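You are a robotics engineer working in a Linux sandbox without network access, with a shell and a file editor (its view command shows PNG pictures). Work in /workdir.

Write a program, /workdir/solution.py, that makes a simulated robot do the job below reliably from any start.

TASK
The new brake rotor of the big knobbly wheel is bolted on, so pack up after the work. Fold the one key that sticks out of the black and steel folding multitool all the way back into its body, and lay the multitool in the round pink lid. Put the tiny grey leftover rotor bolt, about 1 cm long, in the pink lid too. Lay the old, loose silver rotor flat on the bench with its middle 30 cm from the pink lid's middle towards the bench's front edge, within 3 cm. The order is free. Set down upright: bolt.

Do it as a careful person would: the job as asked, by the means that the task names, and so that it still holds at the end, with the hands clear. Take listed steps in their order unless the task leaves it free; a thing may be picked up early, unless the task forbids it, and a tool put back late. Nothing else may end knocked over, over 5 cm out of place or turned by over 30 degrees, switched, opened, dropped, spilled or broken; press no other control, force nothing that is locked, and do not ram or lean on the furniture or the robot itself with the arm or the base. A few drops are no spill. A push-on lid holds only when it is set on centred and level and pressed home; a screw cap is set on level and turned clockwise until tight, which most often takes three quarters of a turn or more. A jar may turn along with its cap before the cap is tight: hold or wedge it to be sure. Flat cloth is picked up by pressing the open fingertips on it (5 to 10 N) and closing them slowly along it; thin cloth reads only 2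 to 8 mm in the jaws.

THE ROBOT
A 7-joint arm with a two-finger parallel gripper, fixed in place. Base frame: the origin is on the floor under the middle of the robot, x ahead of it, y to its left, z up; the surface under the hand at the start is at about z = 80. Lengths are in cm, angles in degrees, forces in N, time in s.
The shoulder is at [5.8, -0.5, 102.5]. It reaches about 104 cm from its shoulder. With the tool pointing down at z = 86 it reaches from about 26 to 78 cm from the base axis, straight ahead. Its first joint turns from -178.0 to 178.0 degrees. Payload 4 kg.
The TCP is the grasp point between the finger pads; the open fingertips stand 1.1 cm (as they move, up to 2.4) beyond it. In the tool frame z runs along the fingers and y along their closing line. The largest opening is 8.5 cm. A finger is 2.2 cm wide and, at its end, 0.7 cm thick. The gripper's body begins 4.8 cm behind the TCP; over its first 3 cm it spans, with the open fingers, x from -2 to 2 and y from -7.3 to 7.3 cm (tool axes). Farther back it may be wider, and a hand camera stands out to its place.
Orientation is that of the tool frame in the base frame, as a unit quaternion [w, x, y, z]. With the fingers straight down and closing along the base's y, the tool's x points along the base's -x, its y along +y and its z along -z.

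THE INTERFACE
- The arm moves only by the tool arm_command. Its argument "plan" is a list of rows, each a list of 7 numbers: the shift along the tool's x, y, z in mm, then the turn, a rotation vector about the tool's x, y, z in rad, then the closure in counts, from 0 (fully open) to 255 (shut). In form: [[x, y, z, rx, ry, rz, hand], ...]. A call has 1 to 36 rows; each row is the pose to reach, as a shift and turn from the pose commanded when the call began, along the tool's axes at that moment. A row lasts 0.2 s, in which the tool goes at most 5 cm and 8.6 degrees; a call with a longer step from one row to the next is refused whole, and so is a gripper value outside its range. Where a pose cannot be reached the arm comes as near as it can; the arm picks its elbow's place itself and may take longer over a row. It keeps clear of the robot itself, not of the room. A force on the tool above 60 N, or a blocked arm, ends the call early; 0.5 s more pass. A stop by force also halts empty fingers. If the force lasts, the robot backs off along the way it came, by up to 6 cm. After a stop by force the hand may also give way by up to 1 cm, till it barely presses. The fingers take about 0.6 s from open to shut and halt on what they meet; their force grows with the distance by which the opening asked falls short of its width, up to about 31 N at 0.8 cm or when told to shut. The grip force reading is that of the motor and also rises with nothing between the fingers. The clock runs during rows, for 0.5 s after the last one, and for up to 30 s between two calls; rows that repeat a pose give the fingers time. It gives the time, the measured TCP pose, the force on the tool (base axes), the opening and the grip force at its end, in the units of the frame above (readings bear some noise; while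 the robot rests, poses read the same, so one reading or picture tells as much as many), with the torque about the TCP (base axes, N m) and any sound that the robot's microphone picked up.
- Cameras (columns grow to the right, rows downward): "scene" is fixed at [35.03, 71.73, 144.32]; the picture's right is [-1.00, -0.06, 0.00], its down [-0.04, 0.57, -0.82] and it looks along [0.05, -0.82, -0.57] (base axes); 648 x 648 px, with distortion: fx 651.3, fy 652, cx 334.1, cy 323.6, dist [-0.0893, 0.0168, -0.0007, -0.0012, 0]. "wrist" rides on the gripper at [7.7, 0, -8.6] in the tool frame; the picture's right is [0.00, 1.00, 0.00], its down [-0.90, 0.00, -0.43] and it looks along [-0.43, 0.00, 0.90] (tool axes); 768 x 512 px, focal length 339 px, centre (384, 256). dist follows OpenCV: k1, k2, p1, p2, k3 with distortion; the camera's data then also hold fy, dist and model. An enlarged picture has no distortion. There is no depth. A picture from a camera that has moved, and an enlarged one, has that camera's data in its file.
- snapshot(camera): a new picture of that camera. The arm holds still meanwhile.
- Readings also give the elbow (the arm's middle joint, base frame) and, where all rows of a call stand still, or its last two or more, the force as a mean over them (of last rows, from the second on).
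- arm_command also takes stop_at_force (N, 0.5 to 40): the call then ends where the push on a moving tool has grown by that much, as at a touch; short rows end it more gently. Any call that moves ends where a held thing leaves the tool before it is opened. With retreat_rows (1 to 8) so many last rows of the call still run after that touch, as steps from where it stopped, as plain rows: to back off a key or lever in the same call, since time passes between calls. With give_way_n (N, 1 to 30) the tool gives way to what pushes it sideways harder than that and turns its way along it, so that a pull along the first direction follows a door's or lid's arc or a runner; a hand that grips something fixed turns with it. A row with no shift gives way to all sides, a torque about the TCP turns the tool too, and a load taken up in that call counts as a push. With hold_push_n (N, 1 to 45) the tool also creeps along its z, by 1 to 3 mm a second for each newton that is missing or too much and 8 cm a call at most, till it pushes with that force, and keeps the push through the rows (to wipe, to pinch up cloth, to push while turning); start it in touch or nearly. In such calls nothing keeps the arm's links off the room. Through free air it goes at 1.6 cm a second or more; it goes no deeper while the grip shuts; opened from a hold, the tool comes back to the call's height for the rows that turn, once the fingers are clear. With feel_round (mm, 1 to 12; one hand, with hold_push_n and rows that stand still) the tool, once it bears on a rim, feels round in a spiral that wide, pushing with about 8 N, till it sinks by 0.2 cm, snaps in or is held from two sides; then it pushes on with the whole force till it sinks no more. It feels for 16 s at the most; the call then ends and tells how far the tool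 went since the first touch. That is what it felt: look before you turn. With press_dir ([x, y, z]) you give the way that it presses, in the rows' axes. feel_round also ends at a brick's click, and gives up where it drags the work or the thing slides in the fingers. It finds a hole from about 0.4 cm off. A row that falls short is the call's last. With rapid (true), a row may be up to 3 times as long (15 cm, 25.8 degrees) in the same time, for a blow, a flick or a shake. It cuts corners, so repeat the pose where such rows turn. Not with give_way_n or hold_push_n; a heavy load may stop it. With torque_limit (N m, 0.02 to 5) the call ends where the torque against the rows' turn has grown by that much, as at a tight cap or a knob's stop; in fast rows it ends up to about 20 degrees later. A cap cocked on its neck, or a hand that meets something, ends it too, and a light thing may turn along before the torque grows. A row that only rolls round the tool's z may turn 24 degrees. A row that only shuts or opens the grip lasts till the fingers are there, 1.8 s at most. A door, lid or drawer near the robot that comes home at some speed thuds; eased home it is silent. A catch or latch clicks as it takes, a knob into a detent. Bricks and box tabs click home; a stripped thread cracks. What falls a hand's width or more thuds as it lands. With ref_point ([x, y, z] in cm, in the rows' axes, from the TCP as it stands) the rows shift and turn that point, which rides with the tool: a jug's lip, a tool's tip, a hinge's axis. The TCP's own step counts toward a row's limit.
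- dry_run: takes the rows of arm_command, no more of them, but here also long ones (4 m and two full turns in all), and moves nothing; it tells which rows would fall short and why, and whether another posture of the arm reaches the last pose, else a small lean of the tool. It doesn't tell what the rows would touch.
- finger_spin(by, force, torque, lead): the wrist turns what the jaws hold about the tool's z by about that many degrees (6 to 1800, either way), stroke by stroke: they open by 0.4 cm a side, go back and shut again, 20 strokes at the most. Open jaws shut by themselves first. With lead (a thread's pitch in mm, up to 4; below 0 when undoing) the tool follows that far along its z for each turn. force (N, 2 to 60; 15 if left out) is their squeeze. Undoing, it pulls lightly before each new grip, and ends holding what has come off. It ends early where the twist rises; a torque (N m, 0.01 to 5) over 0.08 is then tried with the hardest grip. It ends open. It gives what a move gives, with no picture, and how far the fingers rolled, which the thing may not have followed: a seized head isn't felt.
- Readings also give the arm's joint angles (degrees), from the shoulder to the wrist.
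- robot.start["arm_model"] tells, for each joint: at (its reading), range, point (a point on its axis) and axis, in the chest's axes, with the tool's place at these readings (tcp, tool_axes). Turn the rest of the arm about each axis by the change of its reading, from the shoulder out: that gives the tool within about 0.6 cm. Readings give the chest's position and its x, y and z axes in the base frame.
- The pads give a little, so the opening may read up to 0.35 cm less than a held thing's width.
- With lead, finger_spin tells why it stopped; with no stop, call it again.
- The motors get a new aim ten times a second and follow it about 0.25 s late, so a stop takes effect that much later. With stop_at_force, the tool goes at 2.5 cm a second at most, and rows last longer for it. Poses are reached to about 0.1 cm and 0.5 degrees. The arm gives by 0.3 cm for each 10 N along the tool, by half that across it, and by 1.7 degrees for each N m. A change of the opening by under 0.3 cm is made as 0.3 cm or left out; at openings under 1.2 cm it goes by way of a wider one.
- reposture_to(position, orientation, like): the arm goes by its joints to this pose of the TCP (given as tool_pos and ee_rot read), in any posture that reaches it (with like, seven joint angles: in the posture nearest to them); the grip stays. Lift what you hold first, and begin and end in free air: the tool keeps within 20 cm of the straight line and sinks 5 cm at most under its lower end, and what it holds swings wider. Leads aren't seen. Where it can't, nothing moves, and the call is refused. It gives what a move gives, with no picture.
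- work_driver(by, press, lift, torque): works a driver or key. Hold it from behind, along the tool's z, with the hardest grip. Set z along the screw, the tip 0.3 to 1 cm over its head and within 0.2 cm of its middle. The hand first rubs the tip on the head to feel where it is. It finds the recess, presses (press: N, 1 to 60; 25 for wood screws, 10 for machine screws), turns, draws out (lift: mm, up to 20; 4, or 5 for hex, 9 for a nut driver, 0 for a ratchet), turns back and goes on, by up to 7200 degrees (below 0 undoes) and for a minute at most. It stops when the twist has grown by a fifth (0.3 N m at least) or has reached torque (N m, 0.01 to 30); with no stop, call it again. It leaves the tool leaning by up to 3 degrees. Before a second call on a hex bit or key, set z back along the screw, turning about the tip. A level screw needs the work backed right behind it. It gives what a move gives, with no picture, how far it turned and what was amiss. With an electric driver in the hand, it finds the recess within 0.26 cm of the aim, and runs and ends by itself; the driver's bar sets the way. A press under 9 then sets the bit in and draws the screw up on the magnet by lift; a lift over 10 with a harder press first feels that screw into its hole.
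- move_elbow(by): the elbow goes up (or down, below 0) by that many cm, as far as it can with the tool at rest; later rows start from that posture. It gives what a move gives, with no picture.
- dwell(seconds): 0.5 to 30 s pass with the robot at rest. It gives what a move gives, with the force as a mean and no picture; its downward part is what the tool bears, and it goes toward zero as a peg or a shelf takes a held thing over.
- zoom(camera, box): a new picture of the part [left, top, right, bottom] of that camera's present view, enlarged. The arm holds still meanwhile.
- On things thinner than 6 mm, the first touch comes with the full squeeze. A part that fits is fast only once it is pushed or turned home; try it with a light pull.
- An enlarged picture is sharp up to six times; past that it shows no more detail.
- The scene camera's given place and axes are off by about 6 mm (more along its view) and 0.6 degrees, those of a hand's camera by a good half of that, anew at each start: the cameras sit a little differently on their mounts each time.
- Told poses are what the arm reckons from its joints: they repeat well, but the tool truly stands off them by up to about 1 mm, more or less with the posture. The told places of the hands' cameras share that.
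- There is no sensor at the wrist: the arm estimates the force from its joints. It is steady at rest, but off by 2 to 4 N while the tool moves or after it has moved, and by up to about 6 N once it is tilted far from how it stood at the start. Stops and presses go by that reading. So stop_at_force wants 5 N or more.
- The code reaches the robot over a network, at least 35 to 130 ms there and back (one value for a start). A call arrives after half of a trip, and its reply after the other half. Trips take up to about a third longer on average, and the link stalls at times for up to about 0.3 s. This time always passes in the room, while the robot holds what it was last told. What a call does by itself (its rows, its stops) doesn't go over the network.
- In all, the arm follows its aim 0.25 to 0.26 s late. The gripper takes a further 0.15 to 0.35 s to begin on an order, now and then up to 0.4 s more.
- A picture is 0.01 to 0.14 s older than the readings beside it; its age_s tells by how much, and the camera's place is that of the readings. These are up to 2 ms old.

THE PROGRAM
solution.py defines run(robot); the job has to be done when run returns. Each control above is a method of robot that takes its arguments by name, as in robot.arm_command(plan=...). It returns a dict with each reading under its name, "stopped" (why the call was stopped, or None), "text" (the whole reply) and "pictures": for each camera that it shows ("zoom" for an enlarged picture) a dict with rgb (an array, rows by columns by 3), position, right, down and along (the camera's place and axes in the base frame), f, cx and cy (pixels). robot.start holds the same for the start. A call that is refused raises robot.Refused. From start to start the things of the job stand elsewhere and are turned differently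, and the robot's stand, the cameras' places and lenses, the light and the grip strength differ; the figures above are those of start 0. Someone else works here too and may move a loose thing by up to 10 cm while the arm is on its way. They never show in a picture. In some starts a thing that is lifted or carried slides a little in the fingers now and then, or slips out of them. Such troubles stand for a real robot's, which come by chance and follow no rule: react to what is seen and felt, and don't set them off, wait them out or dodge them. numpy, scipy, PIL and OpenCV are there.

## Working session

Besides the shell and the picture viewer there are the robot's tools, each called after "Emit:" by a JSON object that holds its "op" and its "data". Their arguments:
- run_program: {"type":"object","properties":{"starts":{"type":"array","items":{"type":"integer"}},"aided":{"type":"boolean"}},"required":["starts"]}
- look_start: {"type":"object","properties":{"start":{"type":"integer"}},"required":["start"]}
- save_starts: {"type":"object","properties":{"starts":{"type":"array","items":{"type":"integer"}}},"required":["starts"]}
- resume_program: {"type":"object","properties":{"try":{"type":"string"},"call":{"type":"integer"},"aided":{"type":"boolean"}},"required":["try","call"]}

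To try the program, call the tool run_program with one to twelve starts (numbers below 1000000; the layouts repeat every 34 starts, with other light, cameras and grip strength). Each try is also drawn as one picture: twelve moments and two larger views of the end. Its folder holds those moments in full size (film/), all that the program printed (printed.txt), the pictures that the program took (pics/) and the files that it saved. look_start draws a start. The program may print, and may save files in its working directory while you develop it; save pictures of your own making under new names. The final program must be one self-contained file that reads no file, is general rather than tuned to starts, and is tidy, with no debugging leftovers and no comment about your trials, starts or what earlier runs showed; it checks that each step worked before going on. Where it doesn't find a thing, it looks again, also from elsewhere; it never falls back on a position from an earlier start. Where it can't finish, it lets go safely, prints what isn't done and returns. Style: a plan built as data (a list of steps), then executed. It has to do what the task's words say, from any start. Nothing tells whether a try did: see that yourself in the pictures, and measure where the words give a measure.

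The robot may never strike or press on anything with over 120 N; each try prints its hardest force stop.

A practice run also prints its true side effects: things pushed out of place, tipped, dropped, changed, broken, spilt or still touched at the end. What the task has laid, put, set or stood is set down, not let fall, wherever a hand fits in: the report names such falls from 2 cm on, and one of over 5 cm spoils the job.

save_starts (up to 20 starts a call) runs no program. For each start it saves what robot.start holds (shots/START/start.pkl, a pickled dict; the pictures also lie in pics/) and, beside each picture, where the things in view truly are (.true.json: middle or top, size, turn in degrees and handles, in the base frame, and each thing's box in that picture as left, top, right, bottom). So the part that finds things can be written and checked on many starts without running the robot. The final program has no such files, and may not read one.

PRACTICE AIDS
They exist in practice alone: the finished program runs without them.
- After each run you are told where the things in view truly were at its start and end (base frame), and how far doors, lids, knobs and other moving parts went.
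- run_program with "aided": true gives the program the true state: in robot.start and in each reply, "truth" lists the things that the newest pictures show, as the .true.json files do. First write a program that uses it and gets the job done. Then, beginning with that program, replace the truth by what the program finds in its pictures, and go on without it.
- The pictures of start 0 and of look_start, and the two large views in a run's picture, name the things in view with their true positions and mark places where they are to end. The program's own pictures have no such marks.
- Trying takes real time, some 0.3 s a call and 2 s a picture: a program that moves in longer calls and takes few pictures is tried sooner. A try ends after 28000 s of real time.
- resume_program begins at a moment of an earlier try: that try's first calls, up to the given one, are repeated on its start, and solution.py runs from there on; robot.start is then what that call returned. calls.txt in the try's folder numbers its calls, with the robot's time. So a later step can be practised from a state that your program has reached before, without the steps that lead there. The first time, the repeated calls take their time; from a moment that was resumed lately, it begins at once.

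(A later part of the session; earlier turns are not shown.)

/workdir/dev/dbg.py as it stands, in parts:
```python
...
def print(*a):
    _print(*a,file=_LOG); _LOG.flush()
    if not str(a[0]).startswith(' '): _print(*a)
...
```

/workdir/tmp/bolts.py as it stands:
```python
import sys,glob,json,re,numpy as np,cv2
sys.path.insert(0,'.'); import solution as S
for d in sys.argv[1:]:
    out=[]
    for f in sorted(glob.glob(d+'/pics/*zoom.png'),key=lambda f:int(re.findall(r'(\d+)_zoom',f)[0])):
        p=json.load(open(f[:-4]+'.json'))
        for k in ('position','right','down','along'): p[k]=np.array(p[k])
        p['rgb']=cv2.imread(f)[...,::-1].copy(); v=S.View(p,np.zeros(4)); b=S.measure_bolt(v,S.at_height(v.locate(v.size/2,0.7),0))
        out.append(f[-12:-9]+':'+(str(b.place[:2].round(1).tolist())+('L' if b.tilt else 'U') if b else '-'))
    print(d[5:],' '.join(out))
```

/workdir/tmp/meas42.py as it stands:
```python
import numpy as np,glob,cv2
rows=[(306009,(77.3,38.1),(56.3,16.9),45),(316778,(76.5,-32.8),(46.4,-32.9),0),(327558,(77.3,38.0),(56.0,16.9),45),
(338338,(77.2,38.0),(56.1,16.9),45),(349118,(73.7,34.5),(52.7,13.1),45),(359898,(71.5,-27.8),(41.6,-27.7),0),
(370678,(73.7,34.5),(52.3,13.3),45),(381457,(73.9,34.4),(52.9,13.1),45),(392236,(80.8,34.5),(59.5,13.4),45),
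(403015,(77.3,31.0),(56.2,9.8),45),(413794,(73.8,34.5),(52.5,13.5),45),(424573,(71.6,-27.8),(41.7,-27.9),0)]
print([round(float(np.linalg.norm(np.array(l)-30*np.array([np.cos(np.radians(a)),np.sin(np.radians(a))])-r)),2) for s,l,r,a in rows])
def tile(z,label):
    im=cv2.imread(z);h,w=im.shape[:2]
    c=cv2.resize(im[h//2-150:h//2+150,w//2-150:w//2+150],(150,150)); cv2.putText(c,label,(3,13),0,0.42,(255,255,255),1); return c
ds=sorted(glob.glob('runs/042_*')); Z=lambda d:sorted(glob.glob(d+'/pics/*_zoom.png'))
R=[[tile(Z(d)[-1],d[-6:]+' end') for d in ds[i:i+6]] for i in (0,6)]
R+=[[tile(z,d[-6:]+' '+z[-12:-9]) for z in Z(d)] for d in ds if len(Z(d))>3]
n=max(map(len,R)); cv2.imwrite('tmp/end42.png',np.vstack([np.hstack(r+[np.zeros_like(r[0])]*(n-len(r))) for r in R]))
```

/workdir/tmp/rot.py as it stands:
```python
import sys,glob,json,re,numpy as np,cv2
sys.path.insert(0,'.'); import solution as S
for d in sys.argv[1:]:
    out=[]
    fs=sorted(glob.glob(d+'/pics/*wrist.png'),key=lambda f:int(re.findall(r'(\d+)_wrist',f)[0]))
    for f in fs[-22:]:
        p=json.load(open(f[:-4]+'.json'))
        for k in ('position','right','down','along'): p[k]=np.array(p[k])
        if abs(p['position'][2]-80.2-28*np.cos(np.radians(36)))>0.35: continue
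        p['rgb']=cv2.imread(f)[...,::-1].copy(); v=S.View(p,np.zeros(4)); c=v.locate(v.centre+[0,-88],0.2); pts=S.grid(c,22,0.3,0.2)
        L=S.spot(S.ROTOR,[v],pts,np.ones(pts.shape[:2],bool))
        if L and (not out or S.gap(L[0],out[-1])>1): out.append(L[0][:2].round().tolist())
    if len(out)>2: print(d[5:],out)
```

View /workdir/tmp/k42.png

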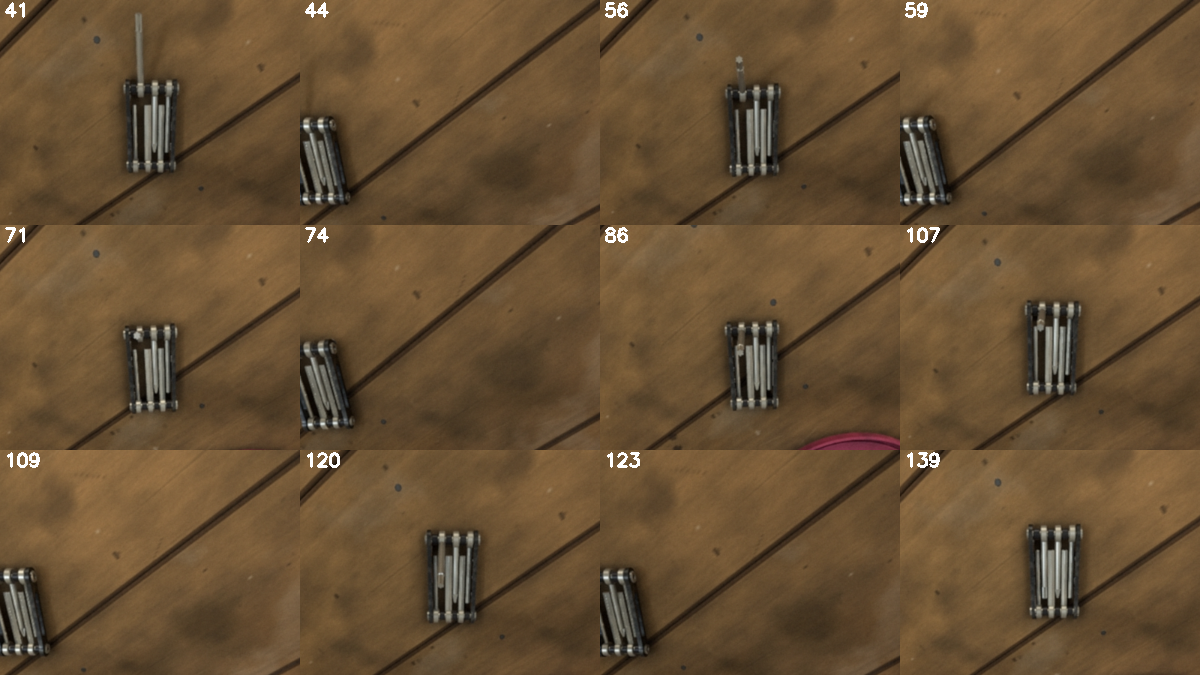

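Emit:
{"op": "run_program", "data": {"starts": [435352,446131,456910,467689,478468,489248,500028,510808,521588,532368,543148,553895]}}

```text
start 435352: the program ran to its end; ended at 366 s after 197 calls; force stops 0; side effects: none; picture: runs/043_start435352/film.png
truly, at the start (base frame, cm): star key middle [30.9, 22.6, 81.4], turned to 152.0 degrees (shut 0.0, open 180.0); folding multitool middle [32.7, 26.7, 80.7], turned -124.0 degrees; pink lid top [73.8, 34.5, 80.2], turned -45.0 degrees; spare bolt middle [58.1, 1.6, 80.5], turned 60.0 degrees; slotted brake rotor middle [31.8, 60.1, 80.1], turned -45.0 degrees; front bench boards top [28.3, 35.4, 80.0], turned -45.0 degrees; thinnest hex key middle [35.1, 27.7, 80.7], turned to -0.0 degrees (shut 0.0, open 180.0); five millimetre key middle [33.7, 27.5, 80.7], turned to -0.0 degrees (shut 0.0, open 180.0); four millimetre key middle [32.9, 28.4, 80.7], turned to -0.0 degrees (shut 0.0, open 180.0); cross-head key middle [31.5, 25.4, 80.7], turned to -0.0 degrees (shut 0.0, open 180.0); three millimetre key middle [30.5, 25.8, 80.7], turned to -0.0 degrees (shut 0.0, open 180.0); wavy brake rotor middle [59.1, 66.0, 117.3], turned -43.0 degrees
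truly, at the end (base frame, cm): star key middle [71.9, 36.0, 80.9], turned to 0.7 degrees (shut 0.0, open 180.0); folding multitool middle [73.3, 37.2, 80.9], turned -166.0 degrees; pink lid top [73.8, 34.4, 80.2], turned -45.0 degrees; spare bolt middle [74.6, 31.0, 80.7], turned -11.0 degrees; slotted brake rotor middle [52.5, 13.2, 80.1], turned -41.0 degrees; front bench boards top [28.3, 35.4, 80.0], turned -45.0 degrees
truly, parts that move: star key turns from 0 (shut) to 180 (open) degrees: 152 at the start, 0.7 to 152.1 on the way, 0.7 at the end; thinnest hex key turns from 0 (shut) to 180 (open) degrees: -0 at the start, -0 to -0 on the way, -0 at the end; five millimetre key turns from 0 (shut) to 180 (open) degrees: -0 at the start, -0 to -0 on the way, -0 at the end; four millimetre key turns from 0 (shut) to 180 (open) degrees: -0 at the start, -0 to -0 on the way, -0 at the end; cross-head key turns from 0 (shut) to 180 (open) degrees: -0 at the start, -0 to -0 on the way, -0 at the end; three millimetre key turns from 0 (shut) to 180 (open) degrees: -0 at the start, -0 to -0 on the way, -0 at the end; pliers handle turns from 0 (shut) to 32 (open) degrees: 0 at the start, 0 to 0 on the way, 0 at the end; inner race turns from 0 (shut) to 360 (open) degrees: 0 at the start, 0 to 0 on the way, 0 at the end
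Working on 'the bolt stands in the lid': the fingers missed it and read 0.0 cm.
All done.

start 446131: the program ran to its end; ended at 280 s after 156 calls; force stops 0; side effects: none; picture: runs/043_start446131/film.png
truly, at the start (base frame, cm): star key middle [44.8, 41.9, 81.4], turned to 152.0 degrees (shut 0.0, open 180.0); folding multitool middle [40.4, 41.0, 80.7], turned 0.0 degrees; pink lid top [73.8, 34.5, 80.2], turned -45.0 degrees; spare bolt middle [43.2, 14.4, 80.5], turned -36.0 degrees; slotted brake rotor middle [31.8, 60.1, 80.1], turned -45.0 degrees; front bench boards top [28.3, 35.4, 80.0], turned -45.0 degrees; three millimetre key middle [42.4, 39.7, 80.7], turned to -0.0 degrees (shut 0.0, open 180.0); four millimetre key middle [38.9, 40.2, 80.7], turned to -0.0 degrees (shut 0.0, open 180.0); cross-head key middle [42.2, 40.8, 80.7], turned to -0.0 degrees (shut 0.0, open 180.0); five millimetre key middle [39.2, 41.3, 80.7], turned to -0.0 degrees (shut 0.0, open 180.0); thinnest hex key middle [38.3, 42.4, 80.7], turned to -0.0 degrees (shut 0.0, open 180.0)
truly, at the end (base frame, cm): star key middle [71.8, 35.6, 80.9], turned to 0.2 degrees (shut 0.0, open 180.0); folding multitool middle [73.2, 36.8, 80.9], turned -166.0 degrees; pink lid top [73.7, 34.5, 80.2], turned -45.0 degrees; spare bolt middle [74.5, 30.8, 80.7], turned -33.0 degrees; slotted brake rotor middle [52.6, 12.9, 80.1], turned -41.0 degrees; front bench boards top [28.3, 35.4, 80.0], turned -45.0 degrees
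truly, parts that move: star key turns from 0 (shut) to 180 (open) degrees: 152 at the start, 0.2 to 152.1 on the way, 0.2 at the end; three millimetre key turns from 0 (shut) to 180 (open) degrees: -0 at the start, -0 to -0 on the way, -0 at the end; four millimetre key turns from 0 (shut) to 180 (open) degrees: -0 at the start, -0 to -0 on the way, -0 at the end; cross-head key turns from 0 (shut) to 180 (open) degrees: -0 at the start, -0 to -0 on the way, -0 at the end; five millimetre key turns from 0 (shut) to 180 (open) degrees: -0 at the start, -0 to -0 on the way, -0 at the end; thinnest hex key turns from 0 (shut) to 180 (open) degrees: -0 at the start, -0 to -0 on the way, -0 at the end; pliers handle turns from 0 (shut) to 32 (open) degrees: 0 at the start, 0 to 0 on the way, 0 at the end; inner race turns from 0 (shut) to 360 (open) degrees: 0 at the start, 0 to 0 on the way, 0 at the end
All done.

start 456910: the program ran to its end; ended at 339 s after 188 calls; force stops 0; side effects: none; picture: runs/043_start456910/film.png
truly, at the start (base frame, cm): star key middle [43.7, 18.0, 81.4], turned to 152.0 degrees (shut 0.0, open 180.0); folding multitool middle [46.9, 14.8, 80.7], turned 125.0 degrees; pink lid top [73.8, 41.6, 80.2], turned -45.0 degrees; spare bolt middle [55.8, 33.3, 80.5], turned -109.0 degrees; slotted brake rotor middle [31.8, 67.2, 80.1], turned -45.0 degrees; front bench boards top [28.3, 42.4, 80.0], turned -45.0 degrees
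truly, at the end (base frame, cm): star key middle [71.7, 42.7, 80.9], turned to -0.0 degrees (shut 0.0, open 180.0); folding multitool middle [73.0, 43.9, 80.9], turned -162.0 degrees; pink lid top [73.7, 41.5, 80.2], turned -45.0 degrees; spare bolt middle [74.8, 38.0, 80.7], turned -110.0 degrees; slotted brake rotor middle [52.4, 20.1, 80.1], turned -41.0 degrees; front bench boards top [28.3, 42.4, 80.0], turned -45.0 degrees
truly, parts that move: star key turns from 0 (shut) to 180 (open) degrees: 152 at the start, 0 to 152.1 on the way, -0 at the end; three millimetre key turns from 0 (shut) to 180 (open) degrees: -0 at the start, -0 to -0 on the way, -0 at the end; cross-head key turns from 0 (shut) to 180 (open) degrees: -0 at the start, -0 to -0 on the way, -0 at the end; four millimetre key turns from 0 (shut) to 180 (open) degrees: -0 at the start, -0 to -0 on the way, -0 at the end; five millimetre key turns from 0 (shut) to 180 (open) degrees: -0 at the start, -0 to -0 on the way, -0 at the end; thinnest hex key turns from 0 (shut) to 180 (open) degrees: -0 at the start, -0 to -0 on the way, -0 at the end; pliers handle turns from 0 (shut) to 32 (open) degrees: 0 at the start, 0 to 0 on the way, 0 at the end; mountain bike axle turns from 0 (shut) to 360 (open) degrees: -0 at the start, -0 to -0 on the way, -0 at the end
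Working on 'the multitool lies in the lid': it slipped out of the fingers.
Working on 'the multitool lies in the lid': it slipped out of the fingers.
All done.

start 467689: the program ran to its end; ended at 297 s after 169 calls; force stops 0; side effects: none; picture: runs/043_start467689/film.png
truly, at the start (base frame, cm): star key middle [52.4, 12.0, 81.4], turned to 152.0 degrees (shut 0.0, open 180.0); folding multitool middle [56.7, 13.2, 80.7], turned -175.0 degrees; pink lid top [77.3, 38.1, 80.2], turned -45.0 degrees; spare bolt middle [50.7, 20.7, 80.5], turned 116.0 degrees; slotted brake rotor middle [35.3, 63.7, 80.1], turned -45.0 degrees; front bench boards top [31.8, 38.9, 80.0], turned -45.0 degrees; cross-head key middle [54.9, 13.3, 80.7], turned to -0.0 degrees (shut 0.0, open 180.0); three millimetre key middle [54.7, 14.4, 80.7], turned to -0.0 degrees (shut 0.0, open 180.0); five millimetre key middle [58.0, 13.0, 80.7], turned to -0.0 degrees (shut 0.0, open 180.0); four millimetre key middle [58.2, 14.1, 80.7], turned to -0.0 degrees (shut 0.0, open 180.0); thinnest hex key middle [59.0, 12.0, 80.7], turned to -0.0 degrees (shut 0.0, open 180.0)
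truly, at the end (base frame, cm): star key middle [75.3, 39.4, 80.9], turned to 0.3 degrees (shut 0.0, open 180.0); folding multitool middle [76.6, 40.6, 80.9], turned -165.0 degrees; pink lid top [77.3, 38.0, 80.2], turned -45.0 degrees; spare bolt middle [78.3, 34.6, 80.7], turned 117.0 degrees; slotted brake rotor middle [56.2, 17.1, 80.1], turned -41.0 degrees; front bench boards top [31.8, 38.9, 80.0], turned -45.0 degrees
truly, parts that move: star key turns from 0 (shut) to 180 (open) degrees: 152 at the start, 0.3 to 152.1 on the way, 0.3 at the end; cross-head key turns from 0 (shut) to 180 (open) degrees: -0 at the start, -0 to -0 on the way, -0 at the end; three millimetre key turns from 0 (shut) to 180 (open) degrees: -0 at the start, -0 to -0 on the way, -0 at the end; five millimetre key turns from 0 (shut) to 180 (open) degrees: -0 at the start, -0 to -0 on the way, -0 at the end; four millimetre key turns from 0 (shut) to 180 (open) degrees: -0 at the start, -0 to -0 on the way, -0 at the end; thinnest hex key turns from 0 (shut) to 180 (open) degrees: -0 at the start, -0 to -0 on the way, -0 at the end; pliers handle turns from 0 (shut) to 32 (open) degrees: 0 at the start, 0 to 0 on the way, 0 at the end; spanner jaw slides from 0 (shut) to 26 (open) mm: 12 at the start, 12 to 12 on the way, 12 at the end
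All done.

start 478468: the program ran to its end; ended at 282 s after 154 calls; force stops 0; side effects: none; picture: runs/043_start478468/film.png
truly, at the start (base frame, cm): star key middle [36.0, 44.2, 81.4], turned to 152.0 degrees (shut 0.0, open 180.0); folding multitool middle [37.1, 39.8, 80.7], turned 93.0 degrees; pink lid top [70.3, 38.1, 80.2], turned -45.0 degrees; spare bolt middle [63.6, 12.0, 80.5], turned 143.0 degrees; slotted brake rotor middle [25.9, 63.3, 80.1], turned -114.0 degrees; front bench boards top [24.7, 38.9, 80.0], turned -45.0 degrees; thinnest hex key middle [35.9, 37.6, 80.7], turned to -0.0 degrees (shut 0.0, open 180.0); four millimetre key middle [38.0, 38.3, 80.7], turned to -0.0 degrees (shut 0.0, open 180.0); five millimetre key middle [36.9, 38.6, 80.7], turned to -0.0 degrees (shut 0.0, open 180.0); cross-head key middle [37.3, 41.6, 80.7], turned to -0.0 degrees (shut 0.0, open 180.0); three millimetre key middle [38.3, 41.8, 80.7], turned to -0.0 degrees (shut 0.0, open 180.0); pink tub lid middle [70.3, 38.1, 80.6], turned -45.0 degrees
truly, at the end (base frame, cm): star key middle [68.1, 39.2, 80.9], turned to 0.2 degrees (shut 0.0, open 180.0); folding multitool middle [69.4, 40.5, 80.9], turned -162.0 degrees; pink lid top [70.2, 38.0, 80.2], turned -45.0 degrees; spare bolt middle [71.3, 34.6, 80.7], turned 159.0 degrees; slotted brake rotor middle [49.1, 17.0, 80.1], turned -115.0 degrees; front bench boards top [24.7, 38.9, 80.0], turned -45.0 degrees; cross-head key middle [67.7, 40.2, 80.9], turned to -0.0 degrees (shut 0.0, open 180.0)
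truly, parts that move: star key turns from 0 (shut) to 180 (open) degrees: 152 at the start, 0.2 to 152.1 on the way, 0.2 at the end; thinnest hex key turns from 0 (shut) to 180 (open) degrees: -0 at the start, -0 to -0 on the way, -0 at the end; four millimetre key turns from 0 (shut) to 180 (open) degrees: -0 at the start, -0 to -0 on the way, -0 at the end; five millimetre key turns from 0 (shut) to 180 (open) degrees: -0 at the start, -0 to -0 on the way, -0 at the end; cross-head key turns from 0 (shut) to 180 (open) degrees: -0 at the start, -0 to -0 on the way, -0 at the end; three millimetre key turns from 0 (shut) to 180 (open) degrees: -0 at the start, -0 to -0 on the way, -0 at the end; pliers handle turns from 0 (shut) to 32 (open) degrees: 0 at the start, 0 to 0 on the way, 0 at the end; mountain bike axle turns from 0 (shut) to 360 (open) degrees: -0 at the start, -0 to -0 on the way, -0 at the end
All done.

start 489248: the program ran to its end; ended at 409 s after 220 calls; force stops 0; side effects: none; picture: runs/043_start489248/film.png
truly, at the start (base frame, cm): star key middle [26.9, 24.6, 81.4], turned to 152.0 degrees (shut 0.0, open 180.0); folding multitool middle [26.2, 20.2, 80.7], turned 70.0 degrees; pink lid top [70.3, 38.0, 80.2], turned -45.0 degrees; spare bolt middle [40.4, 14.2, 80.5], turned -92.0 degrees; slotted brake rotor middle [28.3, 63.6, 80.1], turned -45.0 degrees; front bench boards top [24.7, 38.9, 80.0], turned -45.0 degrees; pink rag middle [82.4, 9.0, 81.4], its own corners [[72.0, 19.8, 80.3], [88.0, 0.5, 80.3], [91.2, -2.5, 80.6], [85.7, 21.7, 80.5]], 38% lying open; grey shop towel middle [86.9, -26.2, 80.6], its own corners [[66.3, -25.5, 80.5], [88.3, -45.5, 80.3], [106.6, -27.8, 80.7], [86.3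, -6.1, 80.3]], 89% lying open; four millimetre key middle [26.5, 18.4, 80.7], turned to -0.0 degrees (shut 0.0, open 180.0); five millimetre key middle [25.6, 19.1, 80.7], turned to -0.0 degrees (shut 0.0, open 180.0); thinnest hex key middle [24.2, 18.6, 80.7], turned to -0.0 degrees (shut 0.0, open 180.0); cross-head key middle [27.1, 21.7, 80.7], turned to -0.0 degrees (shut 0.0, open 180.0)
truly, at the end (base frame, cm): star key middle [68.1, 39.0, 80.9], turned to 0.5 degrees (shut 0.0, open 180.0); folding multitool middle [69.4, 40.3, 80.9], turned -162.0 degrees; pink lid top [70.1, 38.0, 80.2], turned -45.0 degrees; spare bolt middle [71.1, 34.6, 80.7], turned 89.0 degrees; slotted brake rotor middle [48.9, 16.6, 80.1], turned -41.0 degrees; front bench boards top [24.7, 38.9, 80.0], turned -45.0 degrees; cross-head key middle [67.6, 40.0, 80.9], turned to -0.0 degrees (shut 0.0, open 180.0); three millimetre key middle [67.1, 40.9, 80.9], turned to -0.0 degrees (shut 0.0, open 180.0)
truly, parts that move: star key turns from 0 (shut) to 180 (open) degrees: 152 at the start, 0.5 to 152.1 on the way, 0.5 at the end; four millimetre key turns from 0 (shut) to 180 (open) degrees: -0 at the start, -0 to -0 on the way, -0 at the end; five millimetre key turns from 0 (shut) to 180 (open) degrees: -0 at the start, -0 to -0 on the way, -0 at the end; thinnest hex key turns from 0 (shut) to 180 (open) degrees: -0 at the start, -0 to -0 on the way, -0 at the end; cross-head key turns from 0 (shut) to 180 (open) degrees: -0 at the start, -0 to -0 on the way, -0 at the end; three millimetre key turns from 0 (shut) to 180 (open) degrees: -0 at the start, -0 to -0 on the way, -0 at the end; pliers handle turns from 0 (shut) to 32 (open) degrees: 0 at the start, 0 to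 0 on the way, 0 at the end; inner race turns from 0 (shut) to 360 (open) degrees: 0 at the start, 0 to 0 on the way, 0 at the end
Working on 'the bolt stands in the lid': the fingers missed it and read 0.0 cm.
All done.

start 500028: the program ran to its end; ended at 275 s after 158 calls; force stops 0; side effects: none; picture: runs/043_start500028/film.png
truly, at the start (base frame, cm): star key middle [32.8, 26.9, 81.4], turned to 152.0 degrees (shut 0.0, open 180.0); folding multitool middle [28.8, 24.9, 80.7], turned 16.0 degrees; pink lid top [70.3, 38.1, 80.2], turned -45.0 degrees; spare bolt middle [58.1, 8.3, 80.5], turned 30.0 degrees; slotted brake rotor middle [28.3, 63.7, 80.1], turned -45.0 degrees; front bench boards top [24.7, 38.9, 80.0], turned -45.0 degrees; thinnest hex key middle [26.4, 25.6, 80.7], turned to -0.0 degrees (shut 0.0, open 180.0); five millimetre key middle [27.6, 24.8, 80.7], turned to -0.0 degrees (shut 0.0, open 180.0); four millimetre key middle [27.6, 23.7, 80.7], turned to -0.0 degrees (shut 0.0, open 180.0); cross-head key middle [30.6, 25.1, 80.7], turned to -0.0 degrees (shut 0.0, open 180.0); three millimetre key middle [31.1, 24.1, 80.7], turned to -0.0 degrees (shut 0.0, open 180.0)
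truly, at the end (base frame, cm): star key middle [68.1, 39.3, 80.9], turned to 0.3 degrees (shut 0.0, open 180.0); folding multitool middle [69.4, 40.6, 80.9], turned -161.0 degrees; pink lid top [70.2, 38.0, 80.2], turned -45.0 degrees; spare bolt middle [71.2, 34.7, 80.7], turned 48.0 degrees; slotted brake rotor middle [49.2, 16.9, 80.1], turned -41.0 degrees; cross-head key middle [67.7, 40.3, 80.9], turned to -0.0 degrees (shut 0.0, open 180.0); three millimetre key middle [67.2, 41.2, 80.9], turned to -0.0 degrees (shut 0.0, open 180.0)
truly, parts that move: star key turns from 0 (shut) to 180 (open) degrees: 152 at the start, 0.3 to 152.1 on the way, 0.3 at the end; thinnest hex key turns from 0 (shut) to 180 (open) degrees: -0 at the start, -0 to -0 on the way, -0 at the end; five millimetre key turns from 0 (shut) to 180 (open) degrees: -0 at the start, -0 to -0 on the way, -0 at the end; four millimetre key turns from 0 (shut) to 180 (open) degrees: -0 at the start, -0 to -0 on the way, -0 at the end; cross-head key turns from 0 (shut) to 180 (open) degrees: -0 at the start, -0 to -0 on the way, -0 at the end; three millimetre key turns from 0 (shut) to 180 (open) degrees: -0 at the start, -0 to -0 on the way, -0 at the end; pliers handle turns from 0 (shut) to 32 (open) degrees: 0 at the start, 0 to 0 on the way, 0 at the end; mountain bike axle turns from 0 (shut) to 360 (open) degrees: -0 at the start, -0 to -0 on the way, -0 at the end
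All done.

start 510808: the program ran to its end; ended at 297 s after 172 calls; force stops 0; side effects: none; picture: runs/043_start510808/film.png
truly, at the start (base frame, cm): star key middle [42.9, 27.5, 81.4], turned to 152.0 degrees (shut 0.0, open 180.0); folding multitool middle [47.4, 28.2, 80.7], turned 178.0 degrees; pink lid top [77.3, 38.1, 80.2], turned -45.0 degrees; spare bolt middle [60.0, 31.8, 80.5], turned 117.0 degrees; slotted brake rotor middle [36.5, 63.2, 80.1], turned -142.0 degrees; front bench boards top [31.8, 38.9, 80.0], turned -45.0 degrees; thinnest hex key middle [49.5, 26.7, 80.7], turned to -0.0 degrees (shut 0.0, open 180.0); cross-head key middle [45.6, 28.5, 80.7], turned to -0.0 degrees (shut 0.0, open 180.0); five millimetre key middle [48.6, 27.9, 80.7], turned to -0.0 degrees (shut 0.0, open 180.0); three millimetre key middle [45.5, 29.6, 80.7], turned to -0.0 degrees (shut 0.0, open 180.0); four millimetre key middle [48.9, 28.9, 80.7], turned to -0.0 degrees (shut 0.0, open 180.0)
truly, at the end (base frame, cm): star key middle [75.4, 39.5, 80.9], turned to 0.4 degrees (shut 0.0, open 180.0); folding multitool middle [76.8, 40.7, 80.9], turned -165.0 degrees; pink lid top [77.3, 38.0, 80.2], turned -45.0 degrees; spare bolt middle [78.2, 34.7, 80.7], turned 114.0 degrees; slotted brake rotor middle [56.0, 17.0, 80.1], turned -145.0 degrees; front bench boards top [31.8, 38.9, 80.0], turned -45.0 degrees
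truly, parts that move: star key turns from 0 (shut) to 180 (open) degrees: 152 at the start, 0.4 to 152.1 on the way, 0.4 at the end; thinnest hex key turns from 0 (shut) to 180 (open) degrees: -0 at the start, -0 to -0 on the way, -0 at the end; cross-head key turns from 0 (shut) to 180 (open) degrees: -0 at the start, -0 to -0 on the way, -0 at the end; five millimetre key turns from 0 (shut) to 180 (open) degrees: -0 at the start, -0 to -0 on the way, -0 at the end; three millimetre key turns from 0 (shut) to 180 (open) degrees: -0 at the start, -0 to -0 on the way, -0 at the end; four millimetre key turns from 0 (shut) to 180 (open) degrees: -0 at the start, -0 to -0 on the way, -0 at the end; pliers handle turns from 0 (shut) to 32 (open) degrees: 0 at the start, 0 to 0 on the way, 0 at the end; mountain bike axle turns from 0 (shut) to 360 (open) degrees: -0 at the start, -0 to -0 on the way, -0 at the end
All done.

start 521588: the program ran to its end; ended at 418 s after 214 calls; force stops 0; side effects: none; picture: runs/043_start521588/film.png
truly, at the start (base frame, cm): star key middle [40.2, -8.4, 81.4], turned to 152.0 degrees (shut 0.0, open 180.0); folding multitool middle [44.5, -7.0, 80.7], turned -173.0 degrees; pink lid top [71.6, -32.8, 80.2], turned -90.0 degrees; spare bolt middle [37.8, -45.9, 80.5], turned -166.0 degrees; slotted brake rotor middle [60.3, 15.8, 80.1], turned 94.0 degrees; front bench boards top [40.0, 0.0, 80.0], turned -90.0 degrees; thinnest hex key middle [46.8, -8.1, 80.7], turned to -0.0 degrees (shut 0.0, open 180.0); cross-head key middle [42.7, -7.0, 80.7], turned to -0.0 degrees (shut 0.0, open 180.0); five millimetre key middle [45.8, -7.1, 80.7], turned to -0.0 degrees (shut 0.0, open 180.0); three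 millimetre key middle [42.4, -5.9, 80.7], turned to -0.0 degrees (shut 0.0, open 180.0); four millimetre key middle [45.9, -6.0, 80.7], turned to -0.0 degrees (shut 0.0, open 180.0); pink tub lid middle [71.6, -32.8, 80.6], turned -90.0 degrees
truly, at the end (base frame, cm): star key middle [71.8, -30.1, 80.9], turned to 0.9 degrees (shut 0.0, open 180.0); folding multitool middle [73.5, -30.6, 80.9], turned 140.0 degrees; pink lid top [71.7, -32.6, 80.2], turned -90.0 degrees; spare bolt middle [69.5, -35.3, 80.7], turned -141.0 degrees; slotted brake rotor middle [42.0, -32.8, 80.1], turned 125.0 degrees; front bench boards top [40.0, 0.0, 80.0], turned -90.0 degrees
truly, parts that move: star key turns from 0 (shut) to 180 (open) degrees: 152 at the start, 0.9 to 152.2 on the way, 0.9 at the end; thinnest hex key turns from 0 (shut) to 180 (open) degrees: -0 at the start, -0 to -0 on the way, -0 at the end; cross-head key turns from 0 (shut) to 180 (open) degrees: -0 at the start, -0 to -0 on the way, -0 at the end; five millimetre key turns from 0 (shut) to 180 (open) degrees: -0 at the start, -0 to -0 on the way, -0 at the end; three millimetre key turns from 0 (shut) to 180 (open) degrees: -0 at the start, -0 to -0 on the way, -0 at the end; four millimetre key turns from 0 (shut) to 180 (open) degrees: -0 at the start, -0 to -0 on the way, -0 at the end; mountain bike axle turns from 0 (shut) to 360 (open) degrees: -0 at the start, -0 to -0 on the way, -0 at the end; pliers handle turns from 0 (shut) to 32 (open) degrees: 0 at the start, 0 to 0 on the way, 0 at the end
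All done.

start 532368: the program ran to its end; ended at 358 s after 198 calls; force stops 0; side effects: none; picture: runs/043_start532368/film.png
truly, at the start (base frame, cm): star key middle [42.2, 13.5, 81.4], turned to 152.0 degrees (shut 0.0, open 180.0); folding multitool middle [46.2, 15.5, 80.7], turned -164.0 degrees; pink lid top [73.8, 34.5, 80.2], turned -45.0 degrees; spare bolt middle [52.0, 11.1, 80.5], turned 6.0 degrees; slotted brake rotor middle [31.8, 60.1, 80.1], turned -45.0 degrees; front bench boards top [28.3, 35.4, 80.0], turned -45.0 degrees; three millimetre key middle [43.9, 16.3, 80.7], turned to -0.0 degrees (shut 0.0, open 180.0); cross-head key middle [44.4, 15.3, 80.7], turned to -0.0 degrees (shut 0.0, open 180.0); four millimetre key middle [47.4, 16.7, 80.7], turned to -0.0 degrees (shut 0.0, open 180.0); five millimetre key middle [47.5, 15.6, 80.7], turned to -0.0 degrees (shut 0.0, open 180.0); thinnest hex key middle [48.6, 14.8, 80.7], turned to -0.0 degrees (shut 0.0, open 180.0); rotor bolt middle [59.5, 65.0, 115.3], turned -43.0 degrees; rotor bolt middle [60.8, 64.6, 117.1], turned -43.0 degrees; wavy brake rotor middle [59.1, 66.0, 117.3], turned -43.0 degrees; rotor bolt middle [60.4, 65.6, 119.0], turned -43.0 degrees; rotor bolt middle [58.8, 67.1, 119.1], turned -43.0 degrees
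truly, at the end (base frame, cm): star key middle [71.7, 36.0, 80.9], turned to 0.1 degrees (shut 0.0, open 180.0); folding multitool middle [73.1, 37.2, 80.9], turned -166.0 degrees; pink lid top [73.7, 34.5, 80.2], turned -45.0 degrees; spare bolt middle [74.5, 31.0, 80.7], turned 26.0 degrees; slotted brake rotor middle [52.4, 13.5, 80.1], turned -41.0 degrees; front bench boards top [28.3, 35.4, 80.0], turned -45.0 degrees
truly, parts that move: star key turns from 0 (shut) to 180 (open) degrees: 152 at the start, 0.1 to 152.1 on the way, 0.1 at the end; three millimetre key turns from 0 (shut) to 180 (open) degrees: -0 at the start, -0 to -0 on the way, -0 at the end; cross-head key turns from 0 (shut) to 180 (open) degrees: -0 at the start, -0 to -0 on the way, -0 at the end; four millimetre key turns from 0 (shut) to 180 (open) degrees: -0 at the start, -0 to -0 on the way, -0 at the end; five millimetre key turns from 0 (shut) to 180 (open) degrees: -0 at the start, -0 to -0 on the way, -0 at the end; thinnest hex key turns from 0 (shut) to 180 (open) degrees: -0 at the start, -0 to -0 on the way, -0 at the end; mountain bike axle turns from 0 (shut) to 360 (open) degrees: -0 at the start, -0 to -0 on the way, -0 at the end; pliers handle turns from 0 (shut) to 32 (open) degrees: 0 at the start, 0 to 0 on the way, 0 at the end
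Working on 'the bolt stands in the lid': it slipped out of the fingers.
All done.

start 543148: the program ran to its end; ended at 373 s after 192 calls; force stops 0; side effects: none; picture: runs/043_start543148/film.png
truly, at the start (base frame, cm): star key middle [34.1, 24.2, 81.4], turned to 152.0 degrees (shut 0.0, open 180.0); folding multitool middle [30.0, 22.5, 80.7], turned 13.0 degrees; pink lid top [73.8, 34.5, 80.2], turned -45.0 degrees; spare bolt middle [59.6, 13.6, 80.5], turned 133.0 degrees; slotted brake rotor middle [31.8, 60.1, 80.1], turned -45.0 degrees; front bench boards top [28.3, 35.4, 80.0], turned -45.0 degrees; three millimetre key middle [32.2, 21.6, 80.7], turned to -0.0 degrees (shut 0.0, open 180.0); cross-head key middle [31.8, 22.6, 80.7], turned to -0.0 degrees (shut 0.0, open 180.0); four millimetre key middle [28.7, 21.4, 80.7], turned to -0.0 degrees (shut 0.0, open 180.0); five millimetre key middle [28.7, 22.5, 80.7], turned to -0.0 degrees (shut 0.0, open 180.0)
truly, at the end (base frame, cm): star key middle [71.6, 35.8, 80.9], turned to 0.2 degrees (shut 0.0, open 180.0); folding multitool middle [73.0, 37.0, 80.9], turned -165.0 degrees; pink lid top [73.7, 34.5, 80.2], turned -45.0 degrees; spare bolt middle [74.5, 31.1, 80.7], turned 136.0 degrees; slotted brake rotor middle [52.3, 13.2, 80.1], turned -41.0 degrees; front bench boards top [28.3, 35.4, 80.0], turned -45.0 degrees
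truly, parts that move: star key turns from 0 (shut) to 180 (open) degrees: 152 at the start, 0.2 to 152.1 on the way, 0.2 at the end; three millimetre key turns from 0 (shut) to 180 (open) degrees: -0 at the start, -0 to -0 on the way, -0 at the end; cross-head key turns from 0 (shut) to 180 (open) degrees: -0 at the start, -0 to -0 on the way, -0 at the end; four millimetre key turns from 0 (shut) to 180 (open) degrees: -0 at the start, -0 to -0 on the way, -0 at the end; five millimetre key turns from 0 (shut) to 180 (open) degrees: -0 at the start, -0 to -0 on the way, -0 at the end; thinnest hex key turns from 0 (shut) to 180 (open) degrees: -0 at the start, -0 to -0 on the way, -0 at the end; mountain bike axle turns from 0 (shut) to 360 (open) degrees: -0 at the start, -0 to -0 on the way, -0 at the end; pliers handle turns from 0 (shut) to 32 (open) degrees: 0 at the start, 0 to 0 on the way, 0 at the end
Working on 'the bolt stands in the lid': the fingers missed it and read 0.0 cm.
All done.

start 553895: the program ran to its end; ended at 281 s after 159 calls; force stops 0; side effects: none; picture: runs/043_start553895/film.png
truly, at the start (base frame, cm): star key middle [62.0, 20.6, 81.4], turned to 152.0 degrees (shut 0.0, open 180.0); folding multitool middle [65.4, 17.8, 80.7], turned 130.0 degrees; pink lid top [73.8, 34.5, 80.2], turned -45.0 degrees; spare bolt middle [42.2, 9.0, 80.5], turned 21.0 degrees; slotted brake rotor middle [31.8, 60.1, 80.1], turned -45.0 degrees; front bench boards top [28.3, 35.4, 80.0], turned -45.0 degrees; cross-head key middle [64.5, 19.3, 80.7], turned to -0.0 degrees (shut 0.0, open 180.0); thinnest hex key middle [65.7, 15.2, 80.7], turned to -0.0 degrees (shut 0.0, open 180.0); five millimetre key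 middle [66.0, 16.6, 80.7], turned to -0.0 degrees (shut 0.0, open 180.0); three millimetre key middle [65.2, 20.1, 80.7], turned to -0.0 degrees (shut 0.0, open 180.0); four millimetre key middle [67.0, 17.1, 80.7], turned to -0.0 degrees (shut 0.0, open 180.0)
truly, at the end (base frame, cm): star key middle [71.9, 35.7, 80.9], turned to 0.4 degrees (shut 0.0, open 180.0); folding multitool middle [73.3, 36.9, 80.9], turned -166.0 degrees; pink lid top [73.8, 34.5, 80.2], turned -45.0 degrees; spare bolt middle [74.6, 31.0, 80.7], turned 30.0 degrees; slotted brake rotor middle [52.6, 13.2, 80.1], turned -41.0 degrees; front bench boards top [28.3, 35.4, 80.0], turned -45.0 degrees
truly, parts that move: star key turns from 0 (shut) to 180 (open) degrees: 152 at the start, 0.4 to 152.1 on the way, 0.4 at the end; cross-head key turns from 0 (shut) to 180 (open) degrees: -0 at the start, -0 to -0 on the way, -0 at the end; thinnest hex key turns from 0 (shut) to 180 (open) degrees: -0 at the start, -0 to -0 on the way, -0 at the end; five millimetre key turns from 0 (shut) to 180 (open) degrees: -0 at the start, -0 to -0 on the way, -0 at the end; three millimetre key turns from 0 (shut) to 180 (open) degrees: -0 at the start, -0 to -0 on the way, -0 at the end; four millimetre key turns from 0 (shut) to 180 (open) degrees: -0 at the start, -0 to -0 on the way, -0 at the end; pliers handle turns from 0 (shut) to 32 (open) degrees: 0 at the start, 0 to 0 on the way, 0 at the end; spanner jaw slides from 0 (shut) to 26 (open) mm: 12 at the start, 12 to 12 on the way, 12 at the end
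All done.
```

```bash
cd /workdir && python3 - <<'E'
s=open('tmp/meas42.py').read()
a=s.index('rows=');b=s.index('print([')
s=s[:a]+'''rows=[(435352,(73.8,34.4),(52.5,13.2),45),(446131,(73.7,34.5),(52.6,12.9),45),(456910,(73.7,41.5),(52.4,20.1),45),
(467689,(77.3,38.0),(56.2,17.1),45),(478468,(70.2,38.0),(49.1,17.0),45),(489248,(70.1,38.0),(48.9,16.6),45),
(500028,(70.2,38.0),(49.2,16.9),45),(510808,(77.3,38.0),(56.0,17.0),45),(521588,(71.7,-32.6),(42.0,-32.8),0),
(532368,(73.7,34.5),(52.4,13.5),45),(543148,(73.7,34.5),(52.3,13.2),45),(553895,(73.8,34.5),(52.6,13.2),45)]
'''+s[b:].replace('042_','043_').replace('end42','end43')
open('tmp/meas43.py','w').write(s)
E
python3 tmp/meas43.py; python3 tmp/bolts.py runs/043_* | cut -c1-200; python3 tmp/rot.py runs/043_* | cut -c1-200; md5sum solution.py; cp solution.py dev/final_v3.py
```

```text
[0.09, 0.4, 0.21, 0.33, 0.24, 0.19, 0.24, 0.23, 0.36, 0.23, 0.21, 0.09]
043_start435352 127:[57.3, 1.7]U 148:[62.5, 1.0]L 173:[52.0, 20.5]U 194:[74.0, 30.8]U 224:[74.0, 30.8]U
043_start446131 127:[42.7, 14.1]U 149:[74.1, 30.6]U 179:[74.1, 30.5]U
043_start456910 163:[55.4, 32.8]U 186:[74.4, 37.7]U 215:[74.4, 37.7]U
043_start467689 139:[50.6, 20.9]U 161:[78.5, 34.8]U 193:[78.4, 34.9]U
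043_start478468 124:[63.4, 12.0]U 147:[71.3, 34.7]U 178:[71.4, 34.7]U
043_start489248 127:[40.4, 14.1]U 145:[35.6, 21.8]L 171:[44.7, 27.7]L 197:[44.8, 27.7]U 221:[71.2, 34.5]U 250:[71.2, 34.5]U
043_start500028 126:[58.4, 8.5]U 148:[71.5, 35.1]U 181:[71.4, 35.1]U
043_start510808 143:[60.7, 31.4]U 164:[79.0, 34.2]U 197:[79.0, 34.2]U
043_start521588 124:[38.1, -45.6]U 147:[69.7, -35.0]U 243:[69.6, -34.9]U
043_start532368 125:[51.8, 11.1]U 146:- 150:[59.6, 20.7]L 176:[55.7, 21.5]U 197:[74.5, 31.1]U 227:[74.6, 31.0]U
043_start543148 124:[58.9, 13.7]U 143:[58.8, 4.8]L 168:[51.8, 20.4]U 189:[73.9, 31.1]U 219:[73.9, 31.1]U
043_start553895 127:[42.8, 8.6]U 149:[75.4, 30.8]U 182:[75.4, 30.7]U
043_start521588 [[51.0, -6.0], [47.0, -17.0], [48.0, -16.0], [43.0, -30.0], [42.0, -32.0]]
7b7d546fa2f2ecf5366803e523a0b52a  solution.py
```

View /workdir/tmp/end43.png

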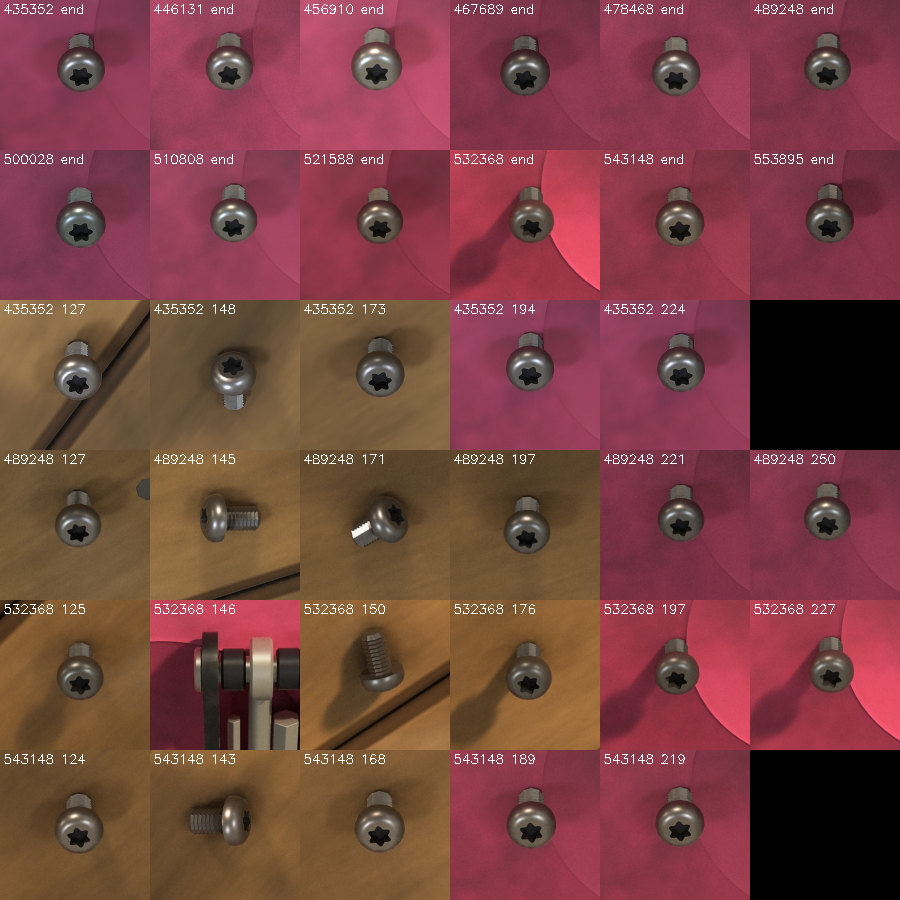

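View /workdir/runs/043_start521588/film.png

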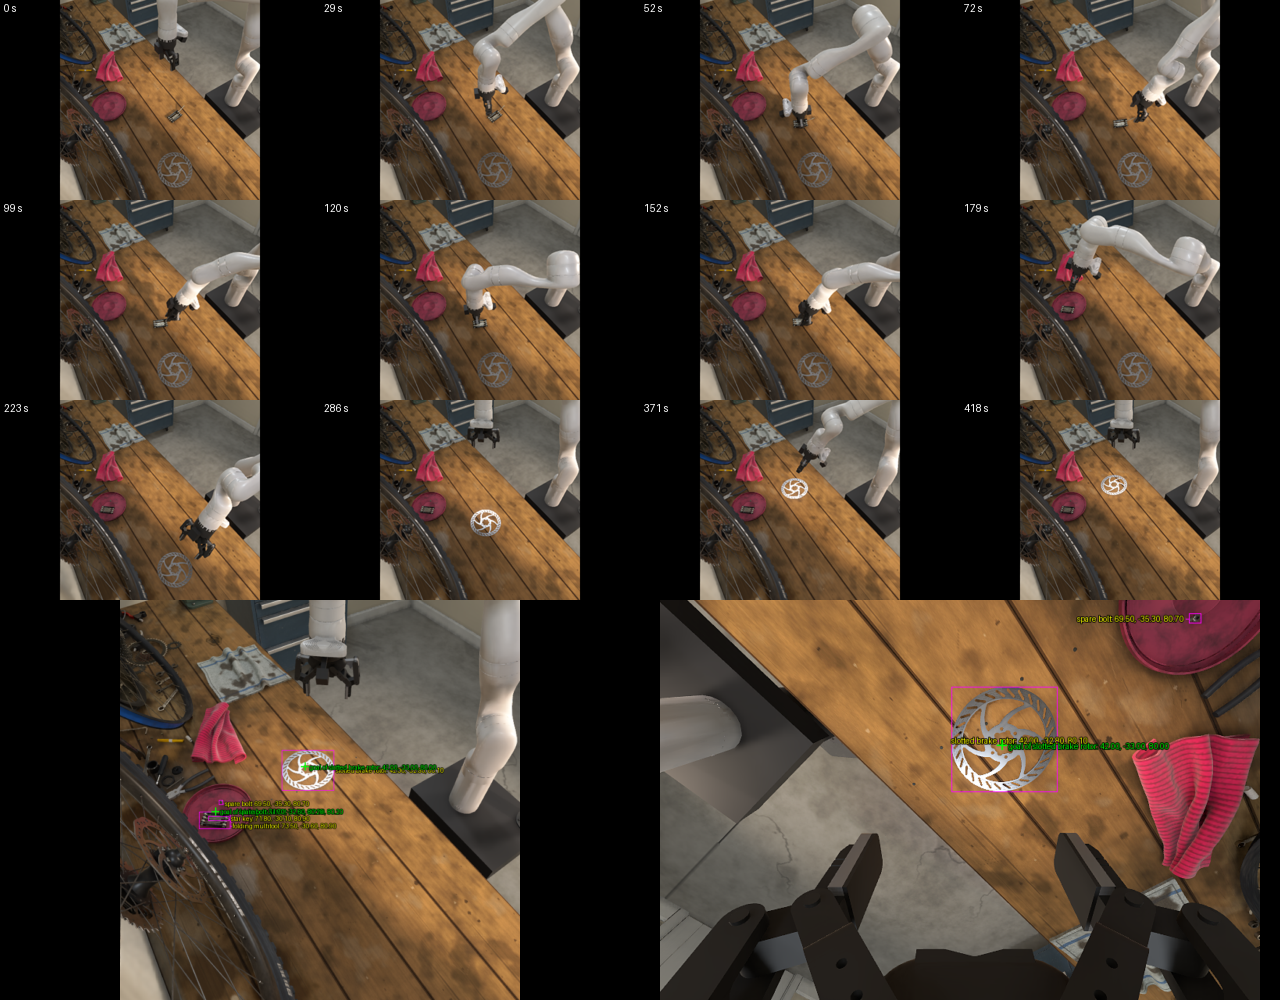

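```bash
cd /workdir && cat tmp/rot.py; ls runs/043_start521588/pics | grep png | tr '\n' ' ' | sed 's/_wrist.png//g'; echo; sed -n 143,214p runs/043_start521588/calls.txt | awk '{printf "%s:%s:%s ",$1,$2,substr($4,1,4)}'; echo; python3 tmp/rot.py runs/03[5679]_* | cut -c1-160
```

```text
import sys,glob,json,re,numpy as np,cv2
sys.path.insert(0,'.'); import solution as S
for d in sys.argv[1:]:
    out=[]
    fs=sorted(glob.glob(d+'/pics/*wrist.png'),key=lambda f:int(re.findall(r'(\d+)_wrist',f)[0]))
    for f in fs[-22:]:
        p=json.load(open(f[:-4]+'.json'))
        for k in ('position','right','down','along'): p[k]=np.array(p[k])
        if abs(p['position'][2]-80.2-28*np.cos(np.radians(36)))>0.35: continue
        p['rgb']=cv2.imread(f)[...,::-1].copy(); v=S.View(p,np.zeros(4)); c=v.locate(v.centre+[0,-88],0.2); pts=S.grid(c,22,0.3,0.2)
        L=S.spot(S.ROTOR,[v],pts,np.ones(pts.shape[:2],bool))
        if L and (not out or S.gap(L[0],out[-1])>1): out.append(L[0][:2].round().tolist())
    if len(out)>2: print(d[5:],out)
000_scene.png 000 005 007 009 011 014 016 019 042 044 060 062 074 077 092 094 096 116 118 121 123 124_zoom.png 144 146 147_zoom.png 149 152 164 166 172 174 176 178 180 182 196 198 200 212 215 217 230 232 234 236 238 240 242 243_zoom.png 245 247 
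143:288.2:snap 144:289.8:arm_ 145:289.9:snap 146:291.4:arm_ 147:291.5:snap 148:293.3:arm_ 149:293.3:snap 150:299.9:arm_ 151:300.0:snap 152:304.3:arm_ 153:307.5:arm_ 154:308.2:arm_ 155:309.1:arm_ 156:309.9:arm_ 157:314.8:arm_ 158:317.4:arm_ 159:329.4:arm_ 160:330.1:arm_ 161:331.7:arm_ 162:334.6:arm_ 163:334.7:snap 164:336.9:arm_ 165:336.9:snap 166:338.6:arm_ 167:338.6:snap 168:341.9:arm_ 169:345.1:arm_ 170:345.9:arm_ 171:350.5:arm_ 172:353.1:arm_ 173:353.8:arm_ 174:362.0:arm_ 175:362.7:arm_ 176:364.3:arm_ 177:368.2:arm_ 178:368.2:snap 179:371.2:arm_ 180:371.3:snap 181:372.0:arm_ 182:372.1:snap 183:375.1:arm_ 184:378.2:arm_ 185:379.0:arm_ 186:379.7:arm_ 187:380.5:arm_ 188:385.2:arm_ 189:386.0:arm_ 190:388.2:arm_ 191:389.0:arm_ 192:390.6:arm_ 193:394.6:arm_ 194:394.7:snap 195:397.6:arm_ 196:397.7:snap 197:400.4:arm_ 198:400.5:snap 199:401.7:arm_ 200:401.8:snap 201:403.1:arm_ 202:403.2:snap 203:404.4:arm_ 204:404.5:snap 205:405.9:arm_ 206:405.9:snap 207:406.0:zoom 208:408.4:arm_ 209:408.5:snap 210:411.4:arm_ 211:411.5:snap 212:412.3:arm_ 213:413.8:arm_ 214:417.7:repo 
035_start60 [[37.0, 63.0], [55.0, 32.0], [57.0, 17.0]]
036_start1020 [[65.0, 15.0], [48.0, 5.0], [47.0, -34.0]]
036_start5150 [[32.0, 60.0], [45.0, 27.0], [45.0, 28.0], [53.0, 12.0]]
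036_start8422 [[28.0, 64.0], [48.0, 30.0], [49.0, 17.0]]
037_start37410 [[30.0, 61.0], [37.0, 45.0], [49.0, 18.0], [52.0, 13.0]]
039_start71425 [[32.0, 60.0], [49.0, 10.0], [53.0, 13.0]]
039_start78227 [[39.0, 60.0], [47.0, 42.0], [56.0, 23.0], [60.0, 13.0]]
```

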